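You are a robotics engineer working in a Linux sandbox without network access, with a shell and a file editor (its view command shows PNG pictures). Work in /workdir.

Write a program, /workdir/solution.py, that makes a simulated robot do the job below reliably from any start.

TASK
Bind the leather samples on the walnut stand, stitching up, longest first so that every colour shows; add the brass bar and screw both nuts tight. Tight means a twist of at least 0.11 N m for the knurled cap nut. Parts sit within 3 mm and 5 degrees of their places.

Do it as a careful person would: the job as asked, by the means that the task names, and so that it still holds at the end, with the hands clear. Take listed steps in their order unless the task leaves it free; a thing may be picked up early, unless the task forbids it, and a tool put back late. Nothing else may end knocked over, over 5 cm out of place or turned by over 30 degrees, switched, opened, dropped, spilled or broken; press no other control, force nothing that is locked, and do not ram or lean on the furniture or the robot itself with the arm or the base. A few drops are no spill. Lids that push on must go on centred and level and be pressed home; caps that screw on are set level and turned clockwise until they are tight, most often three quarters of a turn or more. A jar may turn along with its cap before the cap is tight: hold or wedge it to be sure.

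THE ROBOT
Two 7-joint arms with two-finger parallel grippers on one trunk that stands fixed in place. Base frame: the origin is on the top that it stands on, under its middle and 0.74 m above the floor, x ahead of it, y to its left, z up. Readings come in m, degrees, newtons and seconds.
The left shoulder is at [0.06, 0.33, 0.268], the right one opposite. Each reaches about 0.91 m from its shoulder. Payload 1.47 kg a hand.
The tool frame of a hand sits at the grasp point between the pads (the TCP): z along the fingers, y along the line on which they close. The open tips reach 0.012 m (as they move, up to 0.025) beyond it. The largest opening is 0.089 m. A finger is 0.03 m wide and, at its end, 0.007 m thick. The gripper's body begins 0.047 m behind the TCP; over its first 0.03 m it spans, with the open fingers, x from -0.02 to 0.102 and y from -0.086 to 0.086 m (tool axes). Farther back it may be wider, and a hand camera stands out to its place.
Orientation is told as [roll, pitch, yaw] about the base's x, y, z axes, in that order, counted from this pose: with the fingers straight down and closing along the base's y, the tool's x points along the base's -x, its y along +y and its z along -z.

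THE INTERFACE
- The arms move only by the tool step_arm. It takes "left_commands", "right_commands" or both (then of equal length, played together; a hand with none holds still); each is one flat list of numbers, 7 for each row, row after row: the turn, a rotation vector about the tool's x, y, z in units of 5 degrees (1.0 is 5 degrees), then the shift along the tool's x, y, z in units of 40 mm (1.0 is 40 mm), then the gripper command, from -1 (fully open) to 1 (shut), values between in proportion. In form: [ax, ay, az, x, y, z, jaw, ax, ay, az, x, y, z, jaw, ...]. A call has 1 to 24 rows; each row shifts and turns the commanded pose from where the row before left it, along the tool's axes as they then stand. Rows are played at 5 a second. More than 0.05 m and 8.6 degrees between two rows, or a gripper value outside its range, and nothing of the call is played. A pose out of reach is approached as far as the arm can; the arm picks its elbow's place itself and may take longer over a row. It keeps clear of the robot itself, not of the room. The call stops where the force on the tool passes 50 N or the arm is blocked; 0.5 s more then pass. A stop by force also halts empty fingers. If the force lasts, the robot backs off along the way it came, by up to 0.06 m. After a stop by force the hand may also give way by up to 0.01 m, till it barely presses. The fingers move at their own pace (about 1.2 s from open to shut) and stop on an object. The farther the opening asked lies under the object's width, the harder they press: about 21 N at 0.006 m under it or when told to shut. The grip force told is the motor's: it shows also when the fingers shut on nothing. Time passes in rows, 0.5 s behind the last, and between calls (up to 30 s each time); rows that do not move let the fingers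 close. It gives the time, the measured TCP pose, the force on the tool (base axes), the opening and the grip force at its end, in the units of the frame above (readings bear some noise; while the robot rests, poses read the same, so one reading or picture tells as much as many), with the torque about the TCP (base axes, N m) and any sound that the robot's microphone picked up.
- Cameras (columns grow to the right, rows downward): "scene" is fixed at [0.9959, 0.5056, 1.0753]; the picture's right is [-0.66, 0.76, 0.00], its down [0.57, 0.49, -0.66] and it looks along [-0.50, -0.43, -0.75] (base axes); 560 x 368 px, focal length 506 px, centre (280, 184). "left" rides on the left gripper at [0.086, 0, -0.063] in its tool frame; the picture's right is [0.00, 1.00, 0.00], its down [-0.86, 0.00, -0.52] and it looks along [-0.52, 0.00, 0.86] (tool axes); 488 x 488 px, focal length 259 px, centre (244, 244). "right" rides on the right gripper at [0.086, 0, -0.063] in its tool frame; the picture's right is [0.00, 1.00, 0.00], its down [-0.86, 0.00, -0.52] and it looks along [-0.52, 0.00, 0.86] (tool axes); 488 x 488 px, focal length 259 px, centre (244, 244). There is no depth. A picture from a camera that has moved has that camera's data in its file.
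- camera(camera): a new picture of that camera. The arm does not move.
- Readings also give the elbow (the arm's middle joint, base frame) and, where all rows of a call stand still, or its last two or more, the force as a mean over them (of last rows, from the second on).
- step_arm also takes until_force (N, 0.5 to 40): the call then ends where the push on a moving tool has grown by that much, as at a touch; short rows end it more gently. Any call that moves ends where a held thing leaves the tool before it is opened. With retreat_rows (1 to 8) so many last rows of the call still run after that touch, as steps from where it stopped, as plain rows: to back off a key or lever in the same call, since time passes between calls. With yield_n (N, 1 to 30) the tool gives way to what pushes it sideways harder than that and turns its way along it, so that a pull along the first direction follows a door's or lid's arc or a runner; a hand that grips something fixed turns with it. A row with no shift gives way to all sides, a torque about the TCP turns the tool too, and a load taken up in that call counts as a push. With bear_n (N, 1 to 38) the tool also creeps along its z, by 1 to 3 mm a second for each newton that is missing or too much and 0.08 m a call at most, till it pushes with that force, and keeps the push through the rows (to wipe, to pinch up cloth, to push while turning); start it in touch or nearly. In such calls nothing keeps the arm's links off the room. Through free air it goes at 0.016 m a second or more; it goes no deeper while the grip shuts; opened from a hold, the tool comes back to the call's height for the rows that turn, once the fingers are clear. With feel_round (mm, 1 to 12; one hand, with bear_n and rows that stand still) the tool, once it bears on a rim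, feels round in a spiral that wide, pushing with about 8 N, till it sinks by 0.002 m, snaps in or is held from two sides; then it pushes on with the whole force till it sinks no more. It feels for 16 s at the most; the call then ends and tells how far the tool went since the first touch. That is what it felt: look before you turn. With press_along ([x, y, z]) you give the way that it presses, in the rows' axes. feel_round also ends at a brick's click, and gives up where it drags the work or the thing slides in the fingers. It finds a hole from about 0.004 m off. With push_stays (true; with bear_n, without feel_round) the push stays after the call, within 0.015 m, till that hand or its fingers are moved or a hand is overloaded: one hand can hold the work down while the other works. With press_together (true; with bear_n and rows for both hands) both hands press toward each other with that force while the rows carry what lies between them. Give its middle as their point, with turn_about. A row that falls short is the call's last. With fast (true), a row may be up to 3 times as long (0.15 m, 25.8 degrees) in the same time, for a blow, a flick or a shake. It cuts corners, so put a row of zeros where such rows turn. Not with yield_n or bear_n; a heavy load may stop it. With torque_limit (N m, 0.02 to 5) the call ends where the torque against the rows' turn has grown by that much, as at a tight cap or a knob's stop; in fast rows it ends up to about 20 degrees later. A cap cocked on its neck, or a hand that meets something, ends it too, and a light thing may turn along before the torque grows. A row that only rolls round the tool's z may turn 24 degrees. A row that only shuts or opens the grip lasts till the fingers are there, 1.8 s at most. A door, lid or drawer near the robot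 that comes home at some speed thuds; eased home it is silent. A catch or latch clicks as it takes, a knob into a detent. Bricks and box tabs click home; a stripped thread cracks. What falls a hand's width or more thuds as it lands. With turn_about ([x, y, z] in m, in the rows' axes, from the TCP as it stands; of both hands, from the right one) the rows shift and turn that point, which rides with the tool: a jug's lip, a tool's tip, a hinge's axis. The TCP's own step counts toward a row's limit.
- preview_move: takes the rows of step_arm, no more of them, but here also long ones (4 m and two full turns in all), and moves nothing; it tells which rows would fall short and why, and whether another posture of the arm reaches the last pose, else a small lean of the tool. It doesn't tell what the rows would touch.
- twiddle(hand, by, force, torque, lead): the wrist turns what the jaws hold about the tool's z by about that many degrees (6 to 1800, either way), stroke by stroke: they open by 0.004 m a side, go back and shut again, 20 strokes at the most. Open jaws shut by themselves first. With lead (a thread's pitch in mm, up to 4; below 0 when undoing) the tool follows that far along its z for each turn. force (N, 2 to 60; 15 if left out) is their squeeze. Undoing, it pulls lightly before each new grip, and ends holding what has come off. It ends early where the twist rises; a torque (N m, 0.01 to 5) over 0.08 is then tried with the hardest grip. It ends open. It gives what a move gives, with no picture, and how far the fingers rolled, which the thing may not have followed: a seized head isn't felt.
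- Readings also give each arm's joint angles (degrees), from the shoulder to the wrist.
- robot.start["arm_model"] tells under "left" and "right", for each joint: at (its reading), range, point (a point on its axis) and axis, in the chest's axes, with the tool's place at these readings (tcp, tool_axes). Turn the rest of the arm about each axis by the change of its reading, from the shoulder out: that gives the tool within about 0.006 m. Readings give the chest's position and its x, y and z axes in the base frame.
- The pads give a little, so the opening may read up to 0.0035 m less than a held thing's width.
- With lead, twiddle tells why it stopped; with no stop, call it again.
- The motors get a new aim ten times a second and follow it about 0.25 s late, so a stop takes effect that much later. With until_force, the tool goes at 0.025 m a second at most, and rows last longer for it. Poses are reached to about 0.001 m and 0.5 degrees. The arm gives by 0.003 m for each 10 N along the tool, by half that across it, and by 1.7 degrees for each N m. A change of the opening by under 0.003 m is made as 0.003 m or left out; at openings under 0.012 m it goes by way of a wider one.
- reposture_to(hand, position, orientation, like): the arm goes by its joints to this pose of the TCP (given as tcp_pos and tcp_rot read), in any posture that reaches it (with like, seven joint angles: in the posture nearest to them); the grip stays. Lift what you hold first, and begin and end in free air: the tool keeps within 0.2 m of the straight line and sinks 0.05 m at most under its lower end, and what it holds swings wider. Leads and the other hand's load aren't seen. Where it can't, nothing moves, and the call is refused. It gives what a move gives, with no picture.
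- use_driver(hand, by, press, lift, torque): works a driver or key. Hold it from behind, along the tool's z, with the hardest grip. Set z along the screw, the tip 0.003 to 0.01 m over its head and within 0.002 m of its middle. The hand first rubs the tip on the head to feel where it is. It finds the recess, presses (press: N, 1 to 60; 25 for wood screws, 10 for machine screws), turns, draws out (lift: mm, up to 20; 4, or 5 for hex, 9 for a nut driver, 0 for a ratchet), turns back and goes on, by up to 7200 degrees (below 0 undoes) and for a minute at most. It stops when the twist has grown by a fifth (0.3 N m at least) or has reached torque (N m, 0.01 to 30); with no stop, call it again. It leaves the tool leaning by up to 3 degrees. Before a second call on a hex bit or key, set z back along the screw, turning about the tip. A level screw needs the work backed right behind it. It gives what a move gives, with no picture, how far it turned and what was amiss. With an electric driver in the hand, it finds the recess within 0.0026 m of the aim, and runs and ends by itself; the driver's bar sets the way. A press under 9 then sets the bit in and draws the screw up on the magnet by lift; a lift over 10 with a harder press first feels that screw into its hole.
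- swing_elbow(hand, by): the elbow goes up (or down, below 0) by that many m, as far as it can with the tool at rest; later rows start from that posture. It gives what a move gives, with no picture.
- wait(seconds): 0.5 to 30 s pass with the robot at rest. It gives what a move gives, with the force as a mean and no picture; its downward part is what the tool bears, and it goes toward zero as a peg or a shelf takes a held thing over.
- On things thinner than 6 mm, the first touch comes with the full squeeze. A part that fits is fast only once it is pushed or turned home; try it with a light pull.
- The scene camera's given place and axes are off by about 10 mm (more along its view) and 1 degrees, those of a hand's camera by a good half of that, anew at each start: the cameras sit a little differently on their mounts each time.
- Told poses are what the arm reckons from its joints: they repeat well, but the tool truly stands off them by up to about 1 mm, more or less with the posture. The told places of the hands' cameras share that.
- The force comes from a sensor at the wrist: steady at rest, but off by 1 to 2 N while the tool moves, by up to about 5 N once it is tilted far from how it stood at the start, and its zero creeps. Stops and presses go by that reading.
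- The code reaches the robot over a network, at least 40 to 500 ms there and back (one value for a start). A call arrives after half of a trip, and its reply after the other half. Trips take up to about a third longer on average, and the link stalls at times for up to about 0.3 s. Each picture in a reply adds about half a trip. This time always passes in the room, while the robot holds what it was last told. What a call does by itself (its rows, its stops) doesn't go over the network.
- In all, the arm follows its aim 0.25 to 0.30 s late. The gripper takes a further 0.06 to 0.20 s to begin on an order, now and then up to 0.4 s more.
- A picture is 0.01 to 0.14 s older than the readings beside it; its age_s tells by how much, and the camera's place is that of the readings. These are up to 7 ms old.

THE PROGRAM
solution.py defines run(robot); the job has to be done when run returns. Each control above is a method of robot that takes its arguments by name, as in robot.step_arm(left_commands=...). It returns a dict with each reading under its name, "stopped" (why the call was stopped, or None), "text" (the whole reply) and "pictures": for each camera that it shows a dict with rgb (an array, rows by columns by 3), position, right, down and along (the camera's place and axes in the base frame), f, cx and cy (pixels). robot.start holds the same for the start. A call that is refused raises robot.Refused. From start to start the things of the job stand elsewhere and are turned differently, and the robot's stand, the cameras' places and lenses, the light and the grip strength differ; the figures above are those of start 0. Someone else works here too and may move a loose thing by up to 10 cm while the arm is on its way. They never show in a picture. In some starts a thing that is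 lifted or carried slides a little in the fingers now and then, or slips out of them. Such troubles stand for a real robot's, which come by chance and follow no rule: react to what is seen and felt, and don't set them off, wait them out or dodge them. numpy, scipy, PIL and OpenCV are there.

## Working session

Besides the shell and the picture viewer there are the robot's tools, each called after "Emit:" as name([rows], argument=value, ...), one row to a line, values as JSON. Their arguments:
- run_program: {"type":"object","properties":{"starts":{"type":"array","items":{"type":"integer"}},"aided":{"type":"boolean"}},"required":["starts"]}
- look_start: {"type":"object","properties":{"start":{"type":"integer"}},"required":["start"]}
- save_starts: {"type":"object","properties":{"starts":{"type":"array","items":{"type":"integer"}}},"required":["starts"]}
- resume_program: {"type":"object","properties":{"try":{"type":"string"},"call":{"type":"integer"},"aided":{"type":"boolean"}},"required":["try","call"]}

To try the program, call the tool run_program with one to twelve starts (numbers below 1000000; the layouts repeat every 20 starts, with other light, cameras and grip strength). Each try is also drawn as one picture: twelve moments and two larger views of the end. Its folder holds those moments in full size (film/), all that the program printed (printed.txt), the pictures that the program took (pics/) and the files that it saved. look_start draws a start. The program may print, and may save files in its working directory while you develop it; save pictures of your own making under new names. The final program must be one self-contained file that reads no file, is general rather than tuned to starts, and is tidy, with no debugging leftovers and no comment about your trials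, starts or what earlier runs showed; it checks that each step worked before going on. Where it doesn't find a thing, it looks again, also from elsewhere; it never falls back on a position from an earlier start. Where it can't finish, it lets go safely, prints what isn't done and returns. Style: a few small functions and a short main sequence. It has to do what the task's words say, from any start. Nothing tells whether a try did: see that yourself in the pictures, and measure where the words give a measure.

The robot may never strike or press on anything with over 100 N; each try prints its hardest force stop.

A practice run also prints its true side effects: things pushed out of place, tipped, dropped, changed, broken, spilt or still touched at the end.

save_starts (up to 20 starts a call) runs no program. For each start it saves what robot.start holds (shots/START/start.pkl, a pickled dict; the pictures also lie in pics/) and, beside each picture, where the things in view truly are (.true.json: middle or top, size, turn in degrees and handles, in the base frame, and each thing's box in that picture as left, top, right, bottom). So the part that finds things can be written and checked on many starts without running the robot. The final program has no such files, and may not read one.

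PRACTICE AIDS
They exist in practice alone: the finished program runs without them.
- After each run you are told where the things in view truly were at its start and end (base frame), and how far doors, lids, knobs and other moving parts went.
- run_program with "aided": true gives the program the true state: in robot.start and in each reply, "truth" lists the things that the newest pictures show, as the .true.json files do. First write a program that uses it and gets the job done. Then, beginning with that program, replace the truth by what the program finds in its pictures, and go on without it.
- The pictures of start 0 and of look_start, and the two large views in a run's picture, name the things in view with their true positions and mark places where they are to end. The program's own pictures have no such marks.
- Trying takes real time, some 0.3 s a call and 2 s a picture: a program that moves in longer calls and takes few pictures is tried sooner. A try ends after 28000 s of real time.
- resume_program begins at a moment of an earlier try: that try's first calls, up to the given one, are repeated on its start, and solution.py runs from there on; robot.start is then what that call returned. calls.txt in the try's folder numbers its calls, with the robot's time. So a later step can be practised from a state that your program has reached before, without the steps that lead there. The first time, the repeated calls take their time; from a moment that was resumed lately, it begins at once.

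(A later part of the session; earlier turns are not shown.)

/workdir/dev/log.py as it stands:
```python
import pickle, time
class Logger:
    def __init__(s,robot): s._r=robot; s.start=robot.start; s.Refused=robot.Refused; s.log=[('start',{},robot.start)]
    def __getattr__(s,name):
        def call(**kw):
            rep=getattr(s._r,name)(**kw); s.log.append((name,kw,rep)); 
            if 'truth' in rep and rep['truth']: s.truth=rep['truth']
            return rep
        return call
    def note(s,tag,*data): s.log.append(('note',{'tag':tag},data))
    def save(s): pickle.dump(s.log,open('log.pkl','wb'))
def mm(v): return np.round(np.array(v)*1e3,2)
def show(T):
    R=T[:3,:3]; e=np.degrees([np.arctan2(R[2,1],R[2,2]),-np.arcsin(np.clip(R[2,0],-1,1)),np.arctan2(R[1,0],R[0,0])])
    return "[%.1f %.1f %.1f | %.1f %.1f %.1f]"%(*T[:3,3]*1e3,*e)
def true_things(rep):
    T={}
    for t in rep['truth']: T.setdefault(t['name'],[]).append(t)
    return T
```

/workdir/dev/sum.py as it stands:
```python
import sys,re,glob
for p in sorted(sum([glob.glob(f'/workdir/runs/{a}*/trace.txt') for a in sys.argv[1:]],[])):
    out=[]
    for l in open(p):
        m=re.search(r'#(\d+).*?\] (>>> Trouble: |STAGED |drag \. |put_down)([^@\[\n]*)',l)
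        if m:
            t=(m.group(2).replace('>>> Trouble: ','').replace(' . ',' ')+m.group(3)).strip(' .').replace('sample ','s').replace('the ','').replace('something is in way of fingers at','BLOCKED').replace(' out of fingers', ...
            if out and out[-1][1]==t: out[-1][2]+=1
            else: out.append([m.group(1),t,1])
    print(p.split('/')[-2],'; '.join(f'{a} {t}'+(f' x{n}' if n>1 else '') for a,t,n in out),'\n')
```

```bash
cd /workdir; cat src/a_geom.py src/c_view.py src/e_find.py
```

```text
"""Bind the leather samples on the walnut stand, add the brass bar and screw both nuts tight.

Lengths are in metres, angles in degrees and poses are 4 x 4 matrices. The frame of a sample or
of the bar lies on its top face between the holes, that of the stand on the table between the
posts; x runs toward the free end and z points up. A nut's frame lies in the mouth of its bore.
"""
import collections
import contextlib
import copy
import functools
import itertools

import cv2
import numpy as np
from scipy.spatial.transform import Rotation

HOLE_Y, HOLE_RADIUS, HOLE_INSET = 0.018, 0.0034, 0.014
SAMPLE_LENGTHS = np.linspace(0.152, 0.053, 10)
SAMPLE_WIDTH, SAMPLE_THICK, SAMPLE_REST = 0.054, 0.005, 0.021
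SEAM_INSET, STITCH_PITCH, STITCHED = 0.004, 0.00365, 2.6
BAR_WIDTH, BAR_THICK = 0.022, 0.008
BOARD_LENGTH, BOARD_WIDTH, BOARD_THICK = 0.31, 0.232, 0.008
STAND_BACK, STAND_FRONT, STAND_HALF, STAND_TOP = -0.0298, 0.1597, 0.0448, 0.0183
POST_TOP, POST_RADIUS, THREAD_RADIUS, THREAD_LENGTH, THREAD_PITCH = 0.0874, 0.0025, 0.0029, 0.010, 0.001
NUT_RADIUS, NUT_HEIGHT, STROKE, TIGHT, FIRM = 0.0085, 0.014, 100, 0.125, 0.15
FULLY_OPEN, FINGER_HALF, PLAY = 0.0888, 0.0162, 0.0125


class Trouble(Exception):
    """A step did not work out."""


# ---------------------------------------------------------------- poses and boxes

def pose(rotation=np.eye(3), position=(0, 0, 0)):
    result = np.eye(4)
    result[:3, :3], result[:3, 3] = rotation, position
    return result


def shift(x=0.0, y=0.0, z=0.0):
    return pose(position=(x, y, z))


def turn(x=0.0, y=0.0, z=0.0):
    return pose(cv2.Rodrigues(np.radians([x, y, z]))[0])


def inv(frame):
    return np.linalg.inv(frame)


def carry(frame, points):
    return np.asarray(points) @ frame[:3, :3].T + frame[:3, 3]


def unit(vectors):
    return vectors / (np.linalg.norm(vectors, axis=-1, keepdims=True) + 1e-12)


def wrap(angle):
    return (angle + 180) % 360 - 180


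def turn_between(first, second):
    """The rotation vector from one pose to another, in the axes of the first."""
    return Rotation.from_matrix(first[:3, :3].T @ second[:3, :3]).as_rotvec(degrees=True)


def distance(first, second):
    return np.linalg.norm(first[:3, 3] - second[:3, 3])


def heading(frame):
    return np.degrees(np.arctan2(frame[1, 0], frame[0, 0]))


def tilt(frame):
    return np.degrees(np.arccos(np.clip(frame[2, 2], -1, 1)))


def lean(frame):
    """The shortest turn that takes the vertical to the frame's z."""
    return unit(np.cross((0, 0, 1), frame[:3, 2] + (1e-9, 0, 0))) * tilt(frame)


def levelled(frame):
    return pose((turn(*-lean(frame)) @ frame)[:3, :3], frame[:3, 3])


HERE, DOWN = np.eye(4), turn(y=180)
TURNED_OVER = shift(z=-SAMPLE_THICK) @ turn(x=180)
CAMERA = shift(0.086, 0, -0.0635) @ turn(y=-31.13) @ turn(z=90)


class Box:
    def __init__(self, frame, x, y, z):
        low, high = np.sort([x, y, z]).T
        self.frame, self.half = frame @ shift(*(low + high) / 2), (high - low) / 2

    def moved(self, frame, grown=0.0):
        box = copy.copy(self)
        box.frame, box.half = frame @ self.frame, self.half + grown
        return box

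    def corners(self):
        return carry(self.frame, self.half * list(itertools.product((-1, 1), repeat=3)))

    def hides(self, eye, points, margin):
        """Which points lie behind the box, seen from the eye."""
        back = inv(self.frame)
        eye = carry(back, eye)
        rays = carry(back, points) - eye + 1e-12
        cuts = np.stack([(side * (self.half + margin) - eye) / rays for side in (-1, 1)])
        enter, leave = cuts.min(0).max(-1), cuts.max(0).min(-1)
        return (enter < leave) & (enter < 1) & (leave > 0)


def headroom(boxes, others, margin=0.0):
    """How far the boxes have to rise to stay clear of the others; below zero, how far they may sink."""
    frames = np.array([(box.frame, other.frame) for box in boxes for other in others])
    halves = np.array([(box.half, other.half) for box in boxes for other in others]).reshape(-1, 6, 1)
    edges = frames[:, :, :3, :3].transpose(0, 1, 3, 2).reshape(-1, 6, 3)
    crossed = np.cross(edges[:, :3, None], edges[:, None, 3:]).reshape(-1, 9, 3)
    axes = unit(np.concatenate([edges, crossed + (0, 0, 1e-9)], 1))
    apart, slope = axes @ (frames[:, 0] - frames[:, 1])[:, :3, 3:], axes[..., 2:] + 1e-12
    reach = abs(axes @ edges.transpose(0, 2, 1)) @ halves + margin
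    enter, leave = np.sort([(-reach - apart) / slope, (reach - apart) / slope], axis=0)
    return np.where(enter.max(1) < leave.min(1), leave.min(1), -1).max()


def lowest(boxes):
    return min(box.corners()[:, 2].min() for box in boxes)


def finger_reach(opening):
    """How far the finger tips stand beyond the TCP; they swing on parallel links."""
    return np.sqrt(0.055 ** 2 - (opening / 2 - 0.0089) ** 2) - 0.0298


@functools.lru_cache
def hand_shape(opening):
    tip, gap = finger_reach(opening), opening / 2
    boxes = [Box(HERE, (0.07, 0.104), (-0.024, 0.024), (-0.12, -0.049)),
             Box(HERE, (-0.02, 0.04), (-0.052, 0.052), (-0.2, -0.047)),
             Box(HERE, (-0.04, 0), (-0.05, 0.05), (-0.2, -0.077)),
             Box(HERE, (-0.058, 0), (-0.03, 0.03), (-0.2, -0.077))]
    for side in (-1, 1):
        boxes += [Box(HERE, (-half, half), (side * gap, side * (gap + thick)), (tip - 0.1, tip - short))
                  for half, thick, short in ((FINGER_HALF, 0.007, 0), (0.009, 0.013, 0.008), (0.018, 0.03, 0.045), (0.018, 0.041, 0.06))]
    return boxes


def hand_boxes(tool, opening):
    """The hand as boxes, its camera first."""
    return [box.moved(tool) for box in hand_shape(opening)]


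# ---------------------------------------------------------------- pictures

class View:
    """A picture of a hand camera, with the pose that the hand had."""

    def __init__(self, picture, arm):
        axes = np.column_stack([picture["right"], picture["down"], picture["along"]])
        self.tool = pose(Rotation.from_matrix(axes).as_matrix() @ CAMERA[:3, :3].T, arm.tool[:3, 3])
        self.image = cv2.GaussianBlur(picture["rgb"].astype(np.float32), (0, 0), 0.6)
        self.plain = cv2.morphologyEx(self.image, cv2.MORPH_OPEN, cv2.getStructuringElement(cv2.MORPH_ELLIPSE, (5, 5)))
        self.focal, self.centre = picture["f"], np.array([picture["cx"], picture["cy"]]) - 0.5
        self.arm = arm
        self.blockers = hand_boxes(self.tool, arm.opening)[1:]

    @property
    def camera(self):
        return self.tool @ self.arm.mount

    def behind(self, boxes):
        """The same picture, with these things known to hide what lies behind them."""
        view = copy.copy(self)
        view.blockers = self.blockers + boxes
        return view

    def project(self, points):
        local = carry(inv(self.camera), points)
        return self.centre + self.focal * local[..., :2] / np.maximum(local[..., 2:], 1e-3)

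    def rays(self, pixels):
        return np.c_[(pixels - self.centre) / self.focal, np.ones(len(pixels))] @ self.camera[:3, :3].T

    def on_level(self, pixels, z):
        rays, eye = self.rays(pixels), self.camera[:3, 3]
        return eye + rays * (z - eye[2]) / np.minimum(rays[:, 2:], -0.1)

    def shows(self, points, blockers=()):
        pixels, eye = self.project(points), self.camera[:3, 3]
        seen = (abs(pixels - self.centre) < self.centre - 6).all(-1)
        for box in self.blockers:
            seen &= ~box.hides(eye, points, 0.0015)
        for box in blockers:
            seen &= ~box.hides(eye, points, 0.0008)
        return seen

    def colours(self, pixels):
        return cv2.remap(self.plain, pixels.astype(np.float32), None, cv2.INTER_LINEAR, borderMode=cv2.BORDER_REPLICATE)

    def edges_of(self, outline, frame, blockers=()):
        """The edge points of a thing that show here, with their pixels and the normals there."""
        edges = outline(carry(inv(frame), self.camera[:3, 3]))
        edges = edges[self.shows(carry(frame, edges[:, :3]), blockers)]
        pixels = self.project(carry(frame, edges[:, :3]))
        along = unit(self.project(carry(frame, edges[:, :3] + 1e-4 * edges[:, 3:])) - pixels)
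        return edges[:, :3], pixels, along[:, ::-1] * (1, -1)

    def slopes(self, pixels, normals, reach):
        """How fast the colour changes along each normal, in steps of half a pixel."""
        steps = np.arange(-reach - 1, reach + 1.01, 0.5)
        across = pixels[:, None] + normals[:, None] * steps[:, None]
        along = normals[:, None, ::-1] * (1, -1)
        profile = sum(self.colours(across + k * along) for k in (-1, 0, 1)) / 3
        return steps[1:-1], np.linalg.norm(profile[:, 2:] - profile[:, :-2], axis=2)


def edge_equations(view, outline, frame, reach, blockers):
    """For each edge point: how it moves with the pose, where the edge truly is, and how clearly."""
    points, pixels, normals = view.edges_of(outline, frame, blockers)
    if not len(points):
        return np.zeros((0, 8))
    steps, slopes = view.slopes(pixels, normals, reach)
    peak = 1 + (slopes * np.exp(-0.4 * (steps / reach) ** 2))[:, 1:-1].argmax(1)
    before, at, after = (slopes[np.arange(len(peak)), peak + k] for k in (-1, 0, 1))
    offset = steps[peak] + np.clip(0.25 * (before - after) / np.minimum(before - 2 * at + after, -1e-6), -0.5, 0.5)
    clarity = np.clip((at - 3) / 12, 0, 1) * (at >= np.maximum(before, after))
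    moved = np.stack([view.project(carry(frame, points + 1e-5 * axis)) - pixels for axis in np.eye(3)], 2)
    by_shift = (moved * normals[:, :, None]).sum(1) / 1e-5
    return np.c_[np.radians(np.cross(points, by_shift)), by_shift, offset, clarity]


def fit(views, outline, guess, freedom, blockers=(), reaches=(5, 4, 3, 2, 1.5, 1.5)):
    """The pose near the guess that lays the outline on the pictures' edges, and the share that lies so.

    freedom tells how far the guess may be off: three turns and three shifts in the thing's axes."""
    frame, stiffness = guess, 1 / np.maximum(freedom, 1e-7) ** 2
    for reach in reaches:
        table = np.vstack([edge_equations(view, outline, frame, reach, blockers) for view in views])
        if len(table) < 12:
            return guess, 0.0
        rates, offsets, clarity = table[:, :6], table[:, 6], table[:, 7]
        so_far, step = np.r_[turn_between(guess, frame), (inv(guess) @ frame)[:3, 3]], np.zeros(6)
        for _ in range(6):
            weighted = rates.T * (clarity / (1 + ((offsets - rates @ step) / (0.25 * reach)) ** 2))
            step = np.linalg.solve(weighted @ rates + np.diag(stiffness), weighted @ offsets - stiffness * so_far)
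        frame = frame @ shift(*step[3:]) @ turn(*step[:3])
    return frame, np.mean((abs(offsets - rates @ step) < 0.8) & (clarity > 0.15))


def search(views, outline, guess, spans, step, blockers=()):
    """The best of a grid of shifts along the thing's axes, as a start for fit."""
    shifts = np.array(list(itertools.product(*[step * np.arange(-round(span / step), round(span / step) + 1) for span in spans])))
    score = np.zeros(len(shifts))
    for view in views:
        points, _, normals = view.edges_of(outline, guess, blockers)
        if len(points):
            pixels = view.project(carry(guess, points + shifts[:, None]))
            change = np.linalg.norm(view.colours(pixels + 1.5 * normals) - view.colours(pixels - 1.5 * normals), axis=2)
            score += np.sqrt(change).sum(1)
    return guess @ shift(*shifts[score.argmax()])


def best(results):
    return max(results, key=lambda result: result[1], default=(None, 0.0))


def refit(views, outline, frame, freedom, blockers=()):
    """Like fit, for a thing that may have shifted by some millimetres."""
    shifted = search(views, outline, frame, np.multiply(freedom[3:], 1.6), 0.001, blockers)
    (far, support), near = (fit(views, outline, guess, freedom, blockers) for guess in (shifted, frame))
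    return best([near, (far, support - 0.05)])


# ---------------------------------------------------------------- finding things

@functools.lru_cache(16)
def patches(view):
    """The corners of a picture's evenly coloured areas that have four of them."""
    shades = cv2.GaussianBlur(np.log(view.plain + 12), (0, 0), 0.7)
    slope = np.linalg.norm(np.gradient(2 * shades - 1.4 * shades.mean(2, keepdims=True), axis=(0, 1)), axis=(0, 3))
    found = []
    for limit in (0.02, 0.035, 0.06):
        _, seeds = cv2.connectedComponents((slope < limit).astype(np.uint8), connectivity=4)
        grown = cv2.watershed(view.plain.astype(np.uint8), seeds.copy())
        for label in 1 + np.flatnonzero(np.bincount(seeds.ravel())[1:] > 400):
            hull = cv2.convexHull(cv2.findNonZero((grown == label).astype(np.uint8))).astype(np.float32)
            corners = cv2.approxPolyN(hull, 4).reshape(4, 2) if len(hull) > 4 else None
            if corners is not None and cv2.contourArea(hull) > 0.9 * cv2.contourArea(corners):
                found.append(corners.astype(float))
    return found


def rectangles(views, length, width):
    """The poses, the most level first, in which a rectangle of this size would show as one of the patches."""
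    model, found = np.array([(1, 1, 0), (1, -1, 0), (-1, -1, 0), (-1, 1, 0)]) * (length / 2, width / 2, 0), []
    for view in views:
        for corners, first in itertools.product(patches(view), (0, 1)):
            seen = (np.roll(corners, first, 0) - view.centre) / view.focal
            _, turns, places, errors = cv2.solvePnPGeneric(model, seen, np.eye(3), None, flags=cv2.SOLVEPNP_IPPE)
            for turned, place, error in zip(turns, places, np.ravel(errors) * view.focal):
                middle = view.camera @ pose(cv2.Rodrigues(turned)[0], place.ravel())
                if error < 2 and tilt(middle) < 85 and -0.01 < middle[2, 3] < POST_TOP + 0.01:
                    found += [(tilt(middle) + 8 * error, middle @ turn(z=yaw)) for yaw in (0, 180)]
    return [middle for _, middle in sorted(found, key=lambda item: item[0])]


def fit_plate(views, outline, guess):
    """Fits a flat thing that may lie aslant, but takes it as level where the pictures allow that."""
    frame, support = fit(views, outline, guess, (6, 6, 4, 0.005, 0.005, 0.005))
    if tilt(frame) < 8:
        level = fit(views, outline, levelled(frame), (0, 0, 3, 0.005, 0.005, 0.005))
        return best([level, (frame, support - 0.08)])
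    return frame, support


def distinct(guesses, count=24):
    """The first few of the guesses that differ."""
    kept = []
    for guess in guesses:
        if all(distance(guess, other) > 0.006 or abs(guess - other).max() > 0.1 for other in kept):
            kept.append(guess)
    return kept[:count]


def find_stand(views):
    guesses = [shift(*middle[:2, 3]) @ turn(z=heading(middle)) @ shift(-(STAND_FRONT + STAND_BACK) / 2)
               for middle in rectangles(views, STAND_FRONT - STAND_BACK, 2 * STAND_HALF)]
    return best(fit(views, stand_outline, guess, (0, 0, 3, 0.005, 0.005, 0.003)) for guess in distinct(guesses))


def follow_stand(views, outline, stand, span, blockers=()):
    """Finds the stand again, where it was or anywhere within the span of that place."""
    stand, freedom = shift(z=-stand[2, 3]) @ stand, (0, 0, 3, 0.005, 0.005, 0.001)
    found = refit(views, outline, stand, freedom, blockers)
    if found[1] > 0.55:
        return found
    guesses = [search(views, outline, stand @ turn(z=yaw), (span, span, 0), span / 36, blockers) for yaw in span * np.linspace(-250, 250, 15)]
    frame, support = best(fit(views, outline, guess, freedom, blockers) for guess in guesses)
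    return best([found, (frame, support - 0.04)])


def contrast(views, frame, x):
    """How much the colour changes across a plate at this x, in the pictures that show it there."""
    strips = carry(frame, [line((x + step, -0.018, 0), (x + step, 0.018, 0))[:, :3] for step in np.linspace(-0.003, 0.003, 7)])
    shades = [np.median(np.log(view.colours(view.project(strips)) + 12), axis=1) for view in views if view.shows(strips[3]).mean() > 0.7]
    return np.median([np.linalg.norm(shade[3:] - shade[:-3], axis=1).max() for shade in shades] or 0)


def has_length(views, frame, length):
    """Whether the colour that lies round the holes ends at this length, and not at a shorter one."""
    *inside, end = (contrast(views, frame, other - HOLE_INSET) for other in SAMPLE_LENGTHS[SAMPLE_LENGTHS <= length][::-1])
    return max(inside, default=0) < min(end / 2, 0.2) and end > 0.1


def fit_sample(views, length, is_vacant):
    """The poses in which a sample of this length fits the pictures, each with its support."""
    guesses = [middle @ shift(HOLE_INSET - length / 2) for middle in rectangles(views, length, SAMPLE_WIDTH)]
    results = [fit_plate(views, sample_outline(length), guess) for guess in distinct(filter(is_vacant, guesses), 48)]
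    return [(frame, support) for frame, support in results if support > 0.4 and has_length(views, frame, length)]


def swings(view, frame, length, inset):
    """How the colour swings at the pitch of the stitches, on lines about this far inside the free end and the sides."""
    end, side, found = length - HOLE_INSET, SAMPLE_WIDTH / 2 - inset, []
    for seam in [line((end - inset, -0.019, 0), (end - inset, 0.019, 0), 0.0004)] + [
            line((0.013, y, 0), (end - 0.008, y, 0), 0.0004) for y in (-side, side)]:
        points = carry(frame, seam[:, :3] + np.cross(seam[:, 3:], (0, 0, 1)) * np.linspace(-0.001, 0.001, 5)[:, None, None])
        shades = np.log(cv2.remap(view.image, view.project(points).astype(np.float32), None, cv2.INTER_LINEAR) + 15)
        weights = np.sqrt(np.hanning(len(seam))) * view.shows(points[2])
        wave = weights * np.exp(2j * np.pi * (seam[:, :3] * seam[:, 3:]).sum(1) / STITCH_PITCH)
        found.append((wave - weights * wave.sum() / (weights.sum() + 1e-9)) @ shades / np.sqrt(weights.sum() + 1))
    return np.array(found)


def stitching(view, frame, length):
    """How many times more the colour swings along the seams than on the plain leather beside them."""
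    seams, *plain = (swings(view, frame, length, inset) for inset in (SEAM_INSET, 0.0075, 0.01, 0.0125, 0.015, 0.0175))
    plain = np.reshape(plain, (-1, 3))
    grain = (plain.conj().T @ plain).real
    weights = inv(grain + (0.02 * np.trace(grain) + 1e-9) * np.eye(3))
    seams, plain = ((swing.conj() * (swing @ weights)).real.sum(-1) for swing in (seams, plain))
    return np.sqrt(seams.max(1).mean() / (plain.mean() + 1e-9))


def find_board(views, middles):
    """The board under these samples."""
    yaw = np.median([heading(middle) % 180 - 180 * (heading(middle) % 180 > 90) for middle in middles])
    guess = shift(*np.mean(middles, 0)[:2, 3]) @ turn(z=yaw)
    guess = search(views, board_outline, guess, (0.04, 0.06, 0), 0.002)
    return fit(views, board_outline, guess, (0, 0, 1, 0.005, 0.005, 0))


def fit_mount(arm, views, freedom, span=0.0):
    """Places the hand's camera by the open fingers, which show in each of its pictures."""
    own = [copy.copy(view) for view in views]
    for view in own:
        view.tool, view.blockers = np.eye(4), []
    guess = search(own, finger_outline, np.eye(4), (span,) * 3, 0.0012)
    arm.mount = inv(fit(own, finger_outline, guess, (*freedom, 0.01, 0.01, 0.01))[0]) @ arm.mount


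def level_mount(arm, views, stand, blockers):
    """Turns the hand's camera until the stand is level in its pictures."""
    stand = search(views, stand_outline, stand, (0.006, 0.006, 0), 0.001, blockers)
    for _ in range(2):
        leaning, _ = fit(views, stand_outline, stand, (2, 2, 3, 0.005, 0.005, 0.005), blockers)
        arm.mount = turn(*-views[0].tool[:3, :3].T @ lean(leaning)) @ arm.mount
        fit_mount(arm, views, (0, 0, 0.6))
    return fit(views, stand_outline, stand, (0, 0, 3, 0.005, 0.005, 0.005), blockers)
```

```bash
cd /workdir; cat src/d_arm.py src/b_shapes.py; cat dev/x11.py; cat /tmp/sub.py; ls runs | tail -20; ls /tmp/*.py
```

```text
# ---------------------------------------------------------------- arms

WALL, NEAR_FOOT = -0.12, 0.135
JOINTS_LOW, JOINTS_HIGH = np.array([(-160, -100, -160, 35, -160, 18), (160, 100, 160, 172, 160, 160)])
SIDEWAYS = np.array([1, 1, 0])


def from_foot(tool):
    """The level way to the tool from the nearer of the arms' feet."""
    return (tool[:3, 3] - (0.06, np.copysign(0.33, tool[1, 3]), 0)) * SIDEWAYS


def stood_off(tool):
    """The nearest point before an arm's foot at which the hand has room to turn."""
    away = from_foot(tool)
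    return tool[:3, 3] + max(0, 0.21 - np.linalg.norm(away)) * unit(unit(away) + (1, 0, 0))


def leeway(tool):
    """Near an arm's foot, the closer poses that must be in reach too if this one is to be safe."""
    away = from_foot(tool)
    return [shift(*-0.008 * unit(away)) @ shift(z=z) @ tool for z in (0, 0.035) if np.linalg.norm(away) < 0.2]


def thinned(path, count):
    """So many poses of the path, chosen to keep its corners."""
    path = np.array(path)
    while len(path) > count:
        one, two = (np.linalg.norm((path[k:] - path[:-k]) * (0.1, 0.1, 0.1, 1), axis=(1, 2)) for k in (1, 2))
        path = np.delete(path, 1 + np.argmin(one[1:] + one[:-1] - 0.99 * two), 0)
    return path


class Arm:
    def __init__(self, robot, side):
        self.robot, self.side, self.mount = robot, side, CAMERA
        self.sense = 1 if side == "left" else -1
        self.model = {key: np.array(value) for key, value in robot.start["arm_model"][side].items()}
        self.chest = robot.start["chest position"]
        self.shoulder = self.model["point"][0] + self.chest
        self.home = shift(*self.shoulder) @ turn(z=40 * self.sense) @ shift(0.4, 0, 0.05) @ turn(z=40 * self.sense) @ DOWN
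        self.read(robot.start)
        self.aim, self.jaw, self.stopped = self.tool, -1.0, None
        self.load, self.held, self.span = None, None, 0.0

    def read(self, reply):
        angles = Rotation.from_euler("xyz", reply[self.side + "_tcp_rot"], degrees=True)
        self.tool = pose(angles.as_matrix(), reply[self.side + "_tcp_pos"]) @ DOWN
        self.opening, self.elbow = reply[self.side + "_gripper_width"], reply[self.side + "_elbow"]
        self.joints, self.twist = np.array(reply[self.side + "_joint angles"]), reply[self.side + "_ft_torque"][2]
        return reply

    def call(self, control, **arguments):
        try:
            return getattr(self.robot, control)(**arguments)
        except self.robot.Refused as refusal:
            raise Trouble(f"{control} was refused: {refusal}") from None

    def use(self, skill, **arguments):
        """Calls one of the robot's own skills."""
        reply = self.read(self.call(skill, hand=self.side, **arguments))
        self.aim = self.tool
        return reply

    def play(self, control, rows, **options):
        return self.call(control, **{self.side + "_commands": np.ravel(rows).tolist()}, **options)

    def polar(self, point):
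        x, y, _ = point - self.shoulder
        return np.array([np.hypot(x, y), np.degrees(np.arctan2(y, x)), point[2]])

    def bearing(self, tool):
        return self.polar(carry(tool, (0, 0, -0.2)))[1]

    def winding(self, tool, middle=180):
        """How far the wrist is rolled from one of its stops; the other lies at 360."""
        return middle + wrap(self.sense * (heading(levelled(tool @ DOWN)) - self.bearing(tool)) - middle)

    def chain(self, joints):
        """The tool's pose at these joint angles, and a point and the direction of each axis."""
        frame, points, axes = shift(*self.chest), [], []
        for angle, point, axis in zip(joints - self.model["at"], self.model["point"], self.model["axis"]):
            points.append(carry(frame, point))
            axes.append(frame[:3, :3] @ axis)
            frame = frame @ shift(*point) @ turn(*angle * axis) @ shift(*-point)
        return frame @ pose(self.model["tool_axes"].T, self.model["tcp"]), np.array(points), np.array(axes)

    def postures(self, path):
        """Along the path: how far the tool falls short, the joint angles and a point on each axis, as the arm moves them least."""
        joints = self.joints
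        tool, points, axes = self.chain(joints)
        for goal in path:
            for _ in range(2):
                rates = np.vstack([np.cross(axes, tool[:3, 3] - points).T, axes.T])
                error = np.r_[(goal - tool)[:3, 3], np.radians(tool[:3, :3] @ turn_between(tool, goal))]
                joints = joints + np.degrees(rates.T @ np.linalg.solve(rates @ rates.T + 1e-5 * np.eye(6), error))
                tool, points, axes = self.chain(joints)
            yield distance(tool, goal), joints, points

    def strains(self, path):
        """For each pose, by how much the arm passes its limits: of reach, joints, elbow's place and room to the pole and the other arm."""
        for tool, (short, (*joints, roll), points) in zip(path, self.postures(path)):
            links = np.vstack([np.linspace(points[k], points[k + 1], 8) for k in (1, 3, 5)])
            pole, other = (np.hypot(*(links - axis)[:, :2].T).min() for axis in (0, self.shoulder * (1, -1, 1)))
            lengths = short - 0.003, WALL - points[3, 0], 0.33 - points[3, 2], 0.09 - pole, 0.175 - other
            yield np.r_[400 * np.array(lengths), JOINTS_LOW - joints, joints - JOINTS_HIGH, abs(roll) - 168 - tilt(tool @ DOWN) / 3]

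    def comfortable(self, path):
        """Whether the arm stays inside its limits along the path, or at least no farther outside than it is now."""
        allowed = np.maximum(0, next(self.strains([self.tool])) + 1)
        return all((strain <= allowed).all() for strain in self.strains(path))

    def sweep(self, start, goal):
        """Poses that lead round the shoulder to the goal, rolling the way that the wrist allows and not near a foot."""
        def stops(tool):
            winding = self.winding(tool, self.joints[6] + 180 if tool is self.aim else 180)
            roll = self.bearing(tool) + self.sense * winding
            return [np.r_[self.polar(point), lean(tool @ DOWN), roll] for point in (tool[:3, 3], stood_off(tool))]

        corners = stops(start) + stops(goal)[::-1]
        steps = [step for first, last in zip(corners, corners[1:]) for step in
                 np.linspace(first, last, 1 + int(np.ceil(np.max(abs(last - first) / (0.025, 2.5, 0.025, 6, 6, 6, 7)))))[:-1]]
        return [shift(*self.shoulder[:2]) @ turn(z=bearing) @ shift(radius, 0, z) @ turn(z=-bearing) @ turn(*leaning) @ turn(z=roll) @ DOWN
                for radius, bearing, z, *leaning, roll in steps + corners[-1:]]

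    def rows(self, goals, step, angle_step=8.4):
        rows, last = [], self.aim
        for goal in goals:
            angle, way = turn_between(last, goal), goal[:3, 3] - last[:3, 3]
            count = 1 + int(max(np.linalg.norm(way) / step, np.linalg.norm(angle) / angle_step))
            for k in range(count):
                axes = (last @ turn(*angle * k / count))[:3, :3]
                rows.append([*angle / count / 5, *axes.T @ way / count / 0.04, self.jaw])
            last = goal
        return np.array(rows)

    def can_follow(self, path):
        rows = self.rows(thinned(path, 24), 1, 180)
        return "every row is in reach" in self.play("preview_move", rows)["text"]

    def move(self, *goals, step=0.045, **options):
        """Goes straight from pose to pose; tells whether the last one was reached."""
        rows = self.rows(goals, step)
        for first in range(0, len(rows), 24):
            reply = self.read(self.play("step_arm", rows[first:first + 24], **options))
            self.stopped = reply["stopped"]
            if self.stopped or "out of reach" in reply["text"]:
                self.aim = self.tool
                return False
        self.aim = goals[-1] if distance(goals[-1], self.tool) < 0.0015 else pose(goals[-1][:3, :3], self.tool[:3, 3])
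        return True

    def glide(self, path, step=0.045):
        """Like move, but raises the elbow on the way wherever it would come near the wall."""
        near = [points[3, 0] < WALL + 0.08 for _, _, points in self.postures(path)]
        first = near.index(True) if any(near) else len(path)
        if first and not self.move(*path[:first], step=step):
            return False
        if first == len(path):
            return True
        self.raise_elbow()
        return self.move(path[first], step=step) and self.glide(path[first + 1:], step)

    def raise_elbow(self):
        self.use("swing_elbow", by=0.1)
        if self.elbow[0] < WALL + 0.05:
            raise Trouble(f"the {self.side} elbow is too near the wall")

    def back_off(self):
        """Draws the hand a little up, and away from an arm's foot that is near."""
        away = from_foot(self.aim)
        self.move(shift(*max(0, NEAR_FOOT - np.linalg.norm(away)) * unit(away)) @ shift(z=0.02) @ self.aim, step=0.02)

    def settle(self, goal):
        self.move(goal)
        self.rest()
        self.move(goal)

    def lower(self, goal, force=3, step=0.002):
        """Goes gently toward the goal until it is there or touches something."""
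        return self.move(goal, step=step, until_force=force)

    def feel_round(self, millimetres):
        """Bears down lightly and circles until the load sinks over a post."""
        self.read(self.play("step_arm", [(0, 0, 0, 0, 0, 0, self.jaw)] * 3, bear_n=4, feel_round=millimetres))
        self.aim = self.tool

    def reposture(self):
        """Goes home by the joints, which brings back the plain elbow-up posture."""
        angles = Rotation.from_matrix((self.home @ DOWN)[:3, :3]).as_euler("xyz", degrees=True)
        like = [-self.sense * self.bearing(self.home), -15, 0, 120, 0, 75, self.winding(self.home) - 180]
        self.use("reposture_to", position=self.home[:3, 3].tolist(), orientation=angles.tolist(), like=like)

    def open_to(self, opening):
        self.jaw = float(np.clip(1 - 2 * opening / FULLY_OPEN, -1, 1))

    def grip(self, opening):
        self.open_to(opening)
        self.move(self.aim)

    def clasp(self, span):
        """Closes on a thing of this width; tells whether it is there."""
        self.span = span
        self.grip(span - 0.009)
        return self.has_hold()

    def has_hold(self):
        return abs(self.opening - self.span) < 0.002

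    def check_load(self):
        if self.load:
            self.load.near = np.r_[self.tool[:2, 3], 0.02]
            if not self.has_hold():
                raise Trouble(f"{self.load.name} slipped out of the fingers")

    def release(self):
        self.grip(self.span + PLAY)
        self.load = None

    def rest(self):
        """Lets the arm settle, and draws the reckoned aim toward where the tool truly stands."""
        self.read(self.call("wait", seconds=0.5))
        drift = 0.4 * (inv(self.aim) @ self.tool)[:3, 3]
        self.aim = self.aim @ shift(*drift) @ turn(*0.4 * turn_between(self.aim, self.tool))

    def look(self):
        self.rest()
        return View(self.call("camera", camera=self.side)["pictures"][self.side], self)


# ---------------------------------------------------------------- outlines
# An outline gives, for an eye in the thing's frame, the points and directions of its clear edges.

def line(start, end, spacing=0.003):
    start, end = np.array(start, float), np.array(end, float)
    points = np.linspace(start, end, 2 + int(np.linalg.norm(end - start) / spacing))
    return np.hstack([points, np.tile(unit(end - start), (len(points), 1))])


def arc(centre, radius, first, last, count):
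    angles = np.radians(np.linspace(first, last, count))
    cos, sin, zero = np.cos(angles), np.sin(angles), np.zeros(count)
    return np.hstack([centre + radius * np.c_[cos, sin, zero], np.c_[-sin, cos, zero]])


def rim(back, front, half, z, corner):
    """The straight parts of a rectangle with round corners, anticlockwise."""
    return np.vstack([line((back + corner, -half, z), (front - corner, -half, z), 0.004),
                      line((front, corner - half, z), (front, half - corner, z)),
                      line((front - corner, half, z), (back + corner, half, z), 0.004),
                      line((back, half - corner, z), (back, corner - half, z))])


def slab_edges(top, thick, eye):
    """The upper rim where it stands free, and both rims where the side shows broadly."""
    rays = eye - top[:, :3]
    outward = np.cross(top[:, 3:], (0, 0, 1))
    side = thick * (unit(rays) * outward).sum(1) / np.linalg.norm(rays, axis=1)
    return top[side < 0.001], top[side > 0.012], top[side > 0.012] - (0, 0, thick, 0, 0, 0)


def hole_edges():
    return np.vstack([arc((0, y, 0), HOLE_RADIUS, 0, 340, 18) for y in (-HOLE_Y, HOLE_Y)])


def sample_outline(length):
    top = rim(-HOLE_INSET, length - HOLE_INSET, SAMPLE_WIDTH / 2, 0, 0.007)
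    top = top[top[:, 4] < 0.5]
    return lambda eye: np.vstack([hole_edges(), *slab_edges(top, SAMPLE_THICK, eye)[:2]])


def bar_outline(eye):
    free, _, foot = slab_edges(rim(-BAR_WIDTH / 2, BAR_WIDTH / 2, SAMPLE_WIDTH / 2, 0, 0.004), BAR_THICK, eye)
    return np.vstack([hole_edges(), free, foot])


def board_outline(eye):
    return rim(-BOARD_LENGTH / 2, BOARD_LENGTH / 2, BOARD_WIDTH / 2, BOARD_THICK, 0.004)[::2]


def stand_outline(eye):
    free, _, foot = slab_edges(rim(STAND_BACK, STAND_FRONT, STAND_HALF, STAND_TOP, 0.005), 0.015, eye)
    edges = [free, foot]
    for post in np.array([(0, -HOLE_Y, 0), (0, HOLE_Y, 0)]):
        away = (post - eye) * (1, 1, 0)
        facing = np.degrees(np.arctan2(away[1], away[0]))
        edges.append(arc(post + (0, 0, POST_TOP), 0.002, facing - 30, facing + 30, 5))
        for side in np.cross(unit(away), [(0, 0, 1), (0, 0, -1)]):
            for radius, low, high in ((POST_RADIUS, 0.04, POST_TOP - THREAD_LENGTH - 0.003),
                                      (THREAD_RADIUS, POST_TOP - THREAD_LENGTH + 0.002, POST_TOP - 0.002)):
                edges.append(line(post + radius * side + (0, 0, low), post + radius * side + (0, 0, high)))
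    return np.vstack(edges)


def finger_outline(eye):
    tip, edges = finger_reach(FULLY_OPEN), []
    for side in (-1, 1):
        pad = side * (FULLY_OPEN / 2 + 0.00006)
        edges += [line((0.0162, pad + side * 0.0067, tip - 0.004), (0.0162, pad + side * 0.0067, tip - 0.011), 0.0015),
                  line((0.0149, pad + side * 0.003, tip - 0.0017), (0.0149, pad + side * 0.0055, tip - 0.0017), 0.001),
                  line((-0.009, pad, tip - 0.00185), (0.009, pad, tip - 0.00185)),
                  line((-0.0143, pad, tip - 0.007), (-0.0143, pad, tip - 0.036))]
    return np.vstack(edges)


LIMIT = 2600
def experiment(robot):
    rng = np.random.default_rng(int(robot.start['pictures']['scene']['rgb'].sum()))
    names = [f'sample {k}' for k in range(1, 11)] + ['the bar', 'the first nut', 'the second nut']
    w = np.array([1, 1, 1, 1, 2, 2, 2, 2, 2, 2, 3, 2, 2.0])
    todo = set(rng.choice(names, 5, replace=False, p=w / w.sum()))
    travel = Bench.travel
    def staged(s, goal, opening=None):
        arm = s.arm
        if arm.load and arm.load.name in todo:
            todo.remove(arm.load.name)
            path = s.route(arm, arm.aim, goal, arm.opening) + [goal]
            cut = len(path) if rng.random() < 0.5 else max(1, int(len(path) * rng.uniform(0.4, 1)))
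            s.follow(path[:1], 0.02); s.follow(path[:cut], 0.045)
            T('STAGED', arm.load.name, show(arm.tool))
            jaw = arm.jaw; arm.grip(arm.span + 0.006); arm.jaw = jaw; arm.move(arm.aim); arm.check_load()
        travel(s, goal, opening)
    Bench.travel = staged
    global print
    def print(*a):
        T('>>>', *a)
        if 'Trouble' not in a[0]: _b.print(*a)
    _run(robot)
def sub(f,a,b):
    p='/workdir/src/'+[x for x in __import__('os').listdir('/workdir/src') if x.startswith(f)][0]; s=open(p).read()
    assert s.count(a)==1,(f,s.count(a),a[:60]); open(p,'w').write(s.replace(a,b))
def cut(f,a,z,b):
    p='/workdir/src/'+[x for x in __import__('os').listdir('/workdir/src') if x.startswith(f)][0]; s=open(p).read()
    assert s.count(a)==1,(f,s.count(a),a[:60]); i=s.index(a); j=s.index(z,i) if z else len(s); open(p,'w').write(s[:i]+b+s[j:])
035_start19
035_start3
035_start42
035_start46
035_start47
035_start58
036_start47
037_start47
038_start60
038_start68
038_start69
038_start72
039_start60
039_start61
039_start64
039_start66
039_start69
039_start72
039_start73
039_start75
/tmp/brass.py
/tmp/c1.py
/tmp/c2.py
/tmp/c3.py
/tmp/e1.py
/tmp/e2.py
/tmp/e3.py
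/tmp/e4.py
/tmp/e5.py
/tmp/e6.py
/tmp/e7.py
/tmp/el.py
/tmp/el2.py
/tmp/m.py
/tmp/m1.py
/tmp/m2.py
/tmp/m3.py
/tmp/nd.py
/tmp/nd2.py
/tmp/ne.py
/tmp/no.py
/tmp/np.py
/tmp/nq.py
/tmp/nv.py
/tmp/old_find.py
/tmp/p1.py
/tmp/p2.py
/tmp/p3.py
/tmp/p4.py
/tmp/p5.py
/tmp/p6.py
/tmp/p7.py
/tmp/p8.py
/tmp/pv.py
/tmp/q1.py
/tmp/q2.py
/tmp/q3.py
/tmp/q4.py
/tmp/q5.py
/tmp/r1.py
/tmp/r10.py
/tmp/r11.py
/tmp/r12.py
/tmp/r2.py
/tmp/r3.py
/tmp/r4.py
/tmp/r5.py
/tmp/r6.py
/tmp/r7.py
/tmp/r8.py
/tmp/r9.py
/tmp/s1.py
/tmp/sub.py
/tmp/t1.py
/tmp/t2.py
/tmp/t3.py
/tmp/t4.py
/tmp/t5.py
/tmp/t6.py
/tmp/t7.py
/tmp/t8.py
/tmp/t9.py
/tmp/tw.py
/tmp/v1.py
/tmp/v2.py
/tmp/v3.py
/tmp/wall.py
```

```bash
cd /workdir; python dev/sum.py 039 | cut -c1-220 | head -150; cat /tmp/c3.py; cat dev/state.py; cat dev/load.py
```

```text
039_start60 138 STAGED s3; 140 s3 slipped; 319 STAGED s7; 321 s7 slipped; 418 STAGED s8; 420 s8 slipped; 469 drag s8 x2; 533 s8 is out of reach; 602 s8 is not to be seen; 659 s8 is not where it was x2; 810 drag s8; 810 s

039_start61 137 STAGED s3; 139 s3 slipped x2; 339 STAGED s5; 341 s5 slipped; 430 STAGED s6; 432 s6 slipped; 595 STAGED s9; 597 s9 slipped; 645 drag s9 x2; 812 STAGED bar; 814 bar slipped; 911 drag bar; 911 bar is out of 

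039_start64 136 put_down; 186 STAGED s4; 188 s4 slipped; 275 STAGED s5; 277 s5 slipped; 325 drag s5 x6; 575 s5 does not come to lie well; 624 drag s5 x5; 847 s5 does not come to lie well; 908 s5 is not where it was; 957 

039_start66 267 STAGED s6; 269 s6 slipped; 359 STAGED s7; 361 s7 slipped; 410 drag s7; 501 STAGED s8; 503 s8 slipped; 553 drag s8 x4; 771 put_down; 888 STAGED bar; 890 bar slipped; 973 put_down; 976 STAGED first nut; 978

039_start69 76 STAGED s1; 78 s1 slipped; 130 drag s1; 236 put_down; 346 STAGED s6; 348 s6 slipped; 396 drag s6 x2; 497 s6 is not to be seen x6; 917 drag s6; 980 s6 is not to be seen; 1060 s6 is not where it was; 1126 s6 

039_start72 107 STAGED s2; 109 s2 slipped; 158 drag s2; 222 s2 is not to be seen; 305 s2 is not where it was; 376 s2 is not to be seen; 448 right elbow is too near wall x3; 652 s2 is not to be seen; 732 s2 is not where i

039_start73 78 STAGED s1; 80 s1 slipped; 194 put_down; 243 STAGED s4; 245 s4 slipped; 330 drag s4; 450 STAGED s6; 452 s6 slipped; 539 STAGED s7; 541 s7 slipped; 589 drag s7 x4; 771 s7 is not to be seen x6; 1138 left elbo

039_start75 80 STAGED s1; 82 s1 slipped; 197 put_down; 307 STAGED s6; 309 s6 slipped; 367 put_down; 450 STAGED s8; 452 s8 slipped; 567 STAGED s10; 569 s10 slipped; 862 STAGED second nut; 864 second nut slipped; 926 drag 

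import sys,re,time,subprocess; sys.path.insert(0,'/workdir')
from dev.load import *
if sys.argv[1]!='-': subprocess.run(['python','dev/state.py',sys.argv[1],sys.argv[2]]); subprocess.run(['cp','dev/st.py',f'dev/st_{sys.argv[1]}.py']); st='/workdir/dev/st.py'
else: st=f'/workdir/dev/st_{sys.argv[2]}.py'
exec(source('/workdir/dev/log.py',st))
r=FakeRobot({}); r.log=[0]; b=restore(r); s=b.parts[len(b.bound)]
for a in b.arms:
    a.joints=np.array([-a.sense*a.bearing(a.home),-15,0,120,0,75,a.winding(a.home)-180]); *_,(e,j,p)=a.postures([a.home]*5); a.joints=j; a.tool=a.aim=a.home
def F(x,y,z,a,p,w): return pose(Rotation.from_euler('xyz',[a,p,w],degrees=True).as_matrix(),np.array([x,y,z])/1e3)
def ok(P,opening,n=4):
    out=[]
    for p in sorted(P,key=lambda p:p[0]):
        for a in b.arms:
            legs=list(zip([a.aim,*p[1]],p[1]))
            if a.comfortable([t for l in legs for t in a.sweep(*l)]) and a.comfortable(sum([b.route(a,s_,g,opening)+[g] for s_,g in legs],[])): out.append((p,a.side))
        if len(out)>=n: break
    return out
for f in [F(*eval(x)) for x in sys.argv[3:]]:
    s.frame=f; P=plans_to_shift(b,s); print(s.name,'sunk %.4f'%b.sunk(s,f),'direct',len(plans_to_bind(b,s)),'shift',len(P))
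    for p,side in ok(P,s.gape(0.054),2): print('   %.2f'%p[0],side,show(p[1][0]))
    s.frame=None; t=time.time(); m=f@s.body.frame; P=[(c+0.8*(not pr),p,pr) for be in heading(m)+np.arange(0,360,15) for pr in (True,False) for c,p in slides(b,s,m,be,s.presses(m) if pr else s.pushes(m,be),0.01*pr)]; print('drag',len(P),'%.0f s'%(time.time()-t)); t=time.time()
    for p,side in ok(P,0.001): print('   %.2f'%p[0],side,show(p[1][0]),mm((p[1][1]-p[1][0])[:3,3]),p[2])
    print('%.0f s'%(time.time()-t))
"""python dev/state.py RUN CALL -> writes dev/st.py holding the bench state as of that call (from the trace)"""
import sys,re; sys.path.insert(0,'/workdir')
from dev.load import *
exec(source('/workdir/dev/log.py'))
run,call=sys.argv[1],int(sys.argv[2])
def P(txt):
    n=[float(x) for x in re.search(r'\[(-?[\d.]+) (-?[\d.]+) (-?[\d.]+) \| (-?[\d.]+) (-?[\d.]+) (-?[\d.]+)\]',txt).groups()]
    return pose(Rotation.from_euler('xyz',n[3:],degrees=True).as_matrix(),np.array(n[:3])/1e3)
log=readlog(run); arms,V=replay(run,globals()); S=dict(boards=[],samples={},bound=-1,spots=[],side='left'); names=[]
for l in open(f'/workdir/runs/{run}/trace.txt'):
    m=re.search(r'#(\d+)',l)
    if not m or int(m.group(1))>call: continue
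    if 'level_mount ->' in l: S['stand']=P(l)
    if 'find_board ->' in l: S['boards'].append(P(l))
    m=re.search(r'\]     sample (\d+) @',l)
    if m and int(m.group(1)) not in S['samples']: S['samples'][int(m.group(1))]=P(l)
    m=re.search(r'\] (bind|fasten) \. ([^@\n]*)',l)
    if m and m.group(2).strip() not in names: names.append(m.group(2).strip())
    m=re.search(r'picture \d+ (left|right)',l)
    if m: S['side']=m.group(1)
S['bound']=len(names)-1; S['mounts']={s:a.mount for s,a in arms.items()}; S['model']=log[0][2]['arm_model']
calls=[x for x in log if x[0]!='note']; S['jaw']={s:-1.0 for s in arms}; S['reads']={}
for n,kw,r in calls[:call+1]:
    for s in arms:
        if n=='step_arm' and s+'_commands' in kw: S['jaw'][s]=kw[s+'_commands'][-1]
    if 'left_tcp_pos' in r and n!='preview_move': S['reads']={k:v for k,v in r.items() if k not in('pictures','truth','text','arm_model')}
open('/workdir/dev/st.py','w').write('\nSTATE = '+repr(pickle.dumps(S))+'''
def restore(robot):
    S = pickle.loads(STATE); robot.start = dict(S['reads'], arm_model=S['model']); robot.log[0] = ('start', {}, robot.start)
    b = Bench(robot); b.stand = S['stand']; b.boards = S['boards']; b.bound = b.parts[:S['bound']]
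    for a in b.arms: a.mount = S['mounts'][a.side]; a.jaw = S['jaw'][a.side]
    b.arm = b.arms[S['side'] == 'right']
    for k, s in enumerate(b.samples):
        s.frame = S['samples'][k + 1]; middle = shift(*s.box().frame[:2, 3]) @ turn(z=heading(s.frame))
        b.pedestals.append(Box(middle, (0.008 - s.length / 2, s.length / 2 - 0.008), (-0.012, 0.012), (0, SAMPLE_REST - SAMPLE_THICK)))
        if s in b.bound: s.frame = None
    return b
def truly(robot, word):
    return [(mm(t['centre']).tolist(), t['yaw'], t['tilt']) for t in robot.truth if word in t['name']]
''')
print(S['bound'],S['side'],S['jaw'])
import pickle, sys, glob
sys.path.insert(0,'/workdir')
def source(*extra):
    return ''.join(open(f).read() for f in sorted(glob.glob('/workdir/src/*.py'))+list(extra))
def readlog(run): return pickle.load(open(f'/workdir/runs/{run}/log.pkl','rb'))
import numpy as np
class FakeRobot:
    def __init__(s,start): s.start=start
def replay(run, G):
    """arms, list of (tag, view, truth)"""
    log=readlog(run); robot=FakeRobot(log[0][2]); arms={s:G['Arm'](robot,s) for s in ('left','right')}; out=[]
    for i,(n,kw,rep) in enumerate(log):
        if n=='note':
            if kw['tag']=='mount': out[-1][1].arm.mount=rep[0]
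            continue
        if 'left_tcp_pos' in rep and n!='preview_move':
            for a in arms.values(): a.read(rep)
        if n=='camera' and kw['camera']!='scene':
            side=kw['camera']; v=G['View'](rep['pictures'][side],arms[side]); v.index=i
            tag=log[i+1][1]['tag'] if i+1<len(log) and log[i+1][0]=='note' else None
            v.rgb=rep['pictures'][side]['rgb']
            out.append((tag,v,rep.get('truth')))
    return arms,out
def montage(ims,n,path='/workdir/m.png'):
    import cv2
    ims=[np.dstack([i]*3) if i.ndim==2 else i for i in ims]
    while len(ims)%n: ims.append(ims[0]*0)
    cv2.imwrite(path,np.vstack([np.hstack(ims[k:k+n]) for k in range(0,len(ims),n)]).astype(np.uint8)[...,::-1])
RUNS=['016_start0','016_start8','016_start9','016_start14','017_start20','017_start28','017_start34','017_start39']
```

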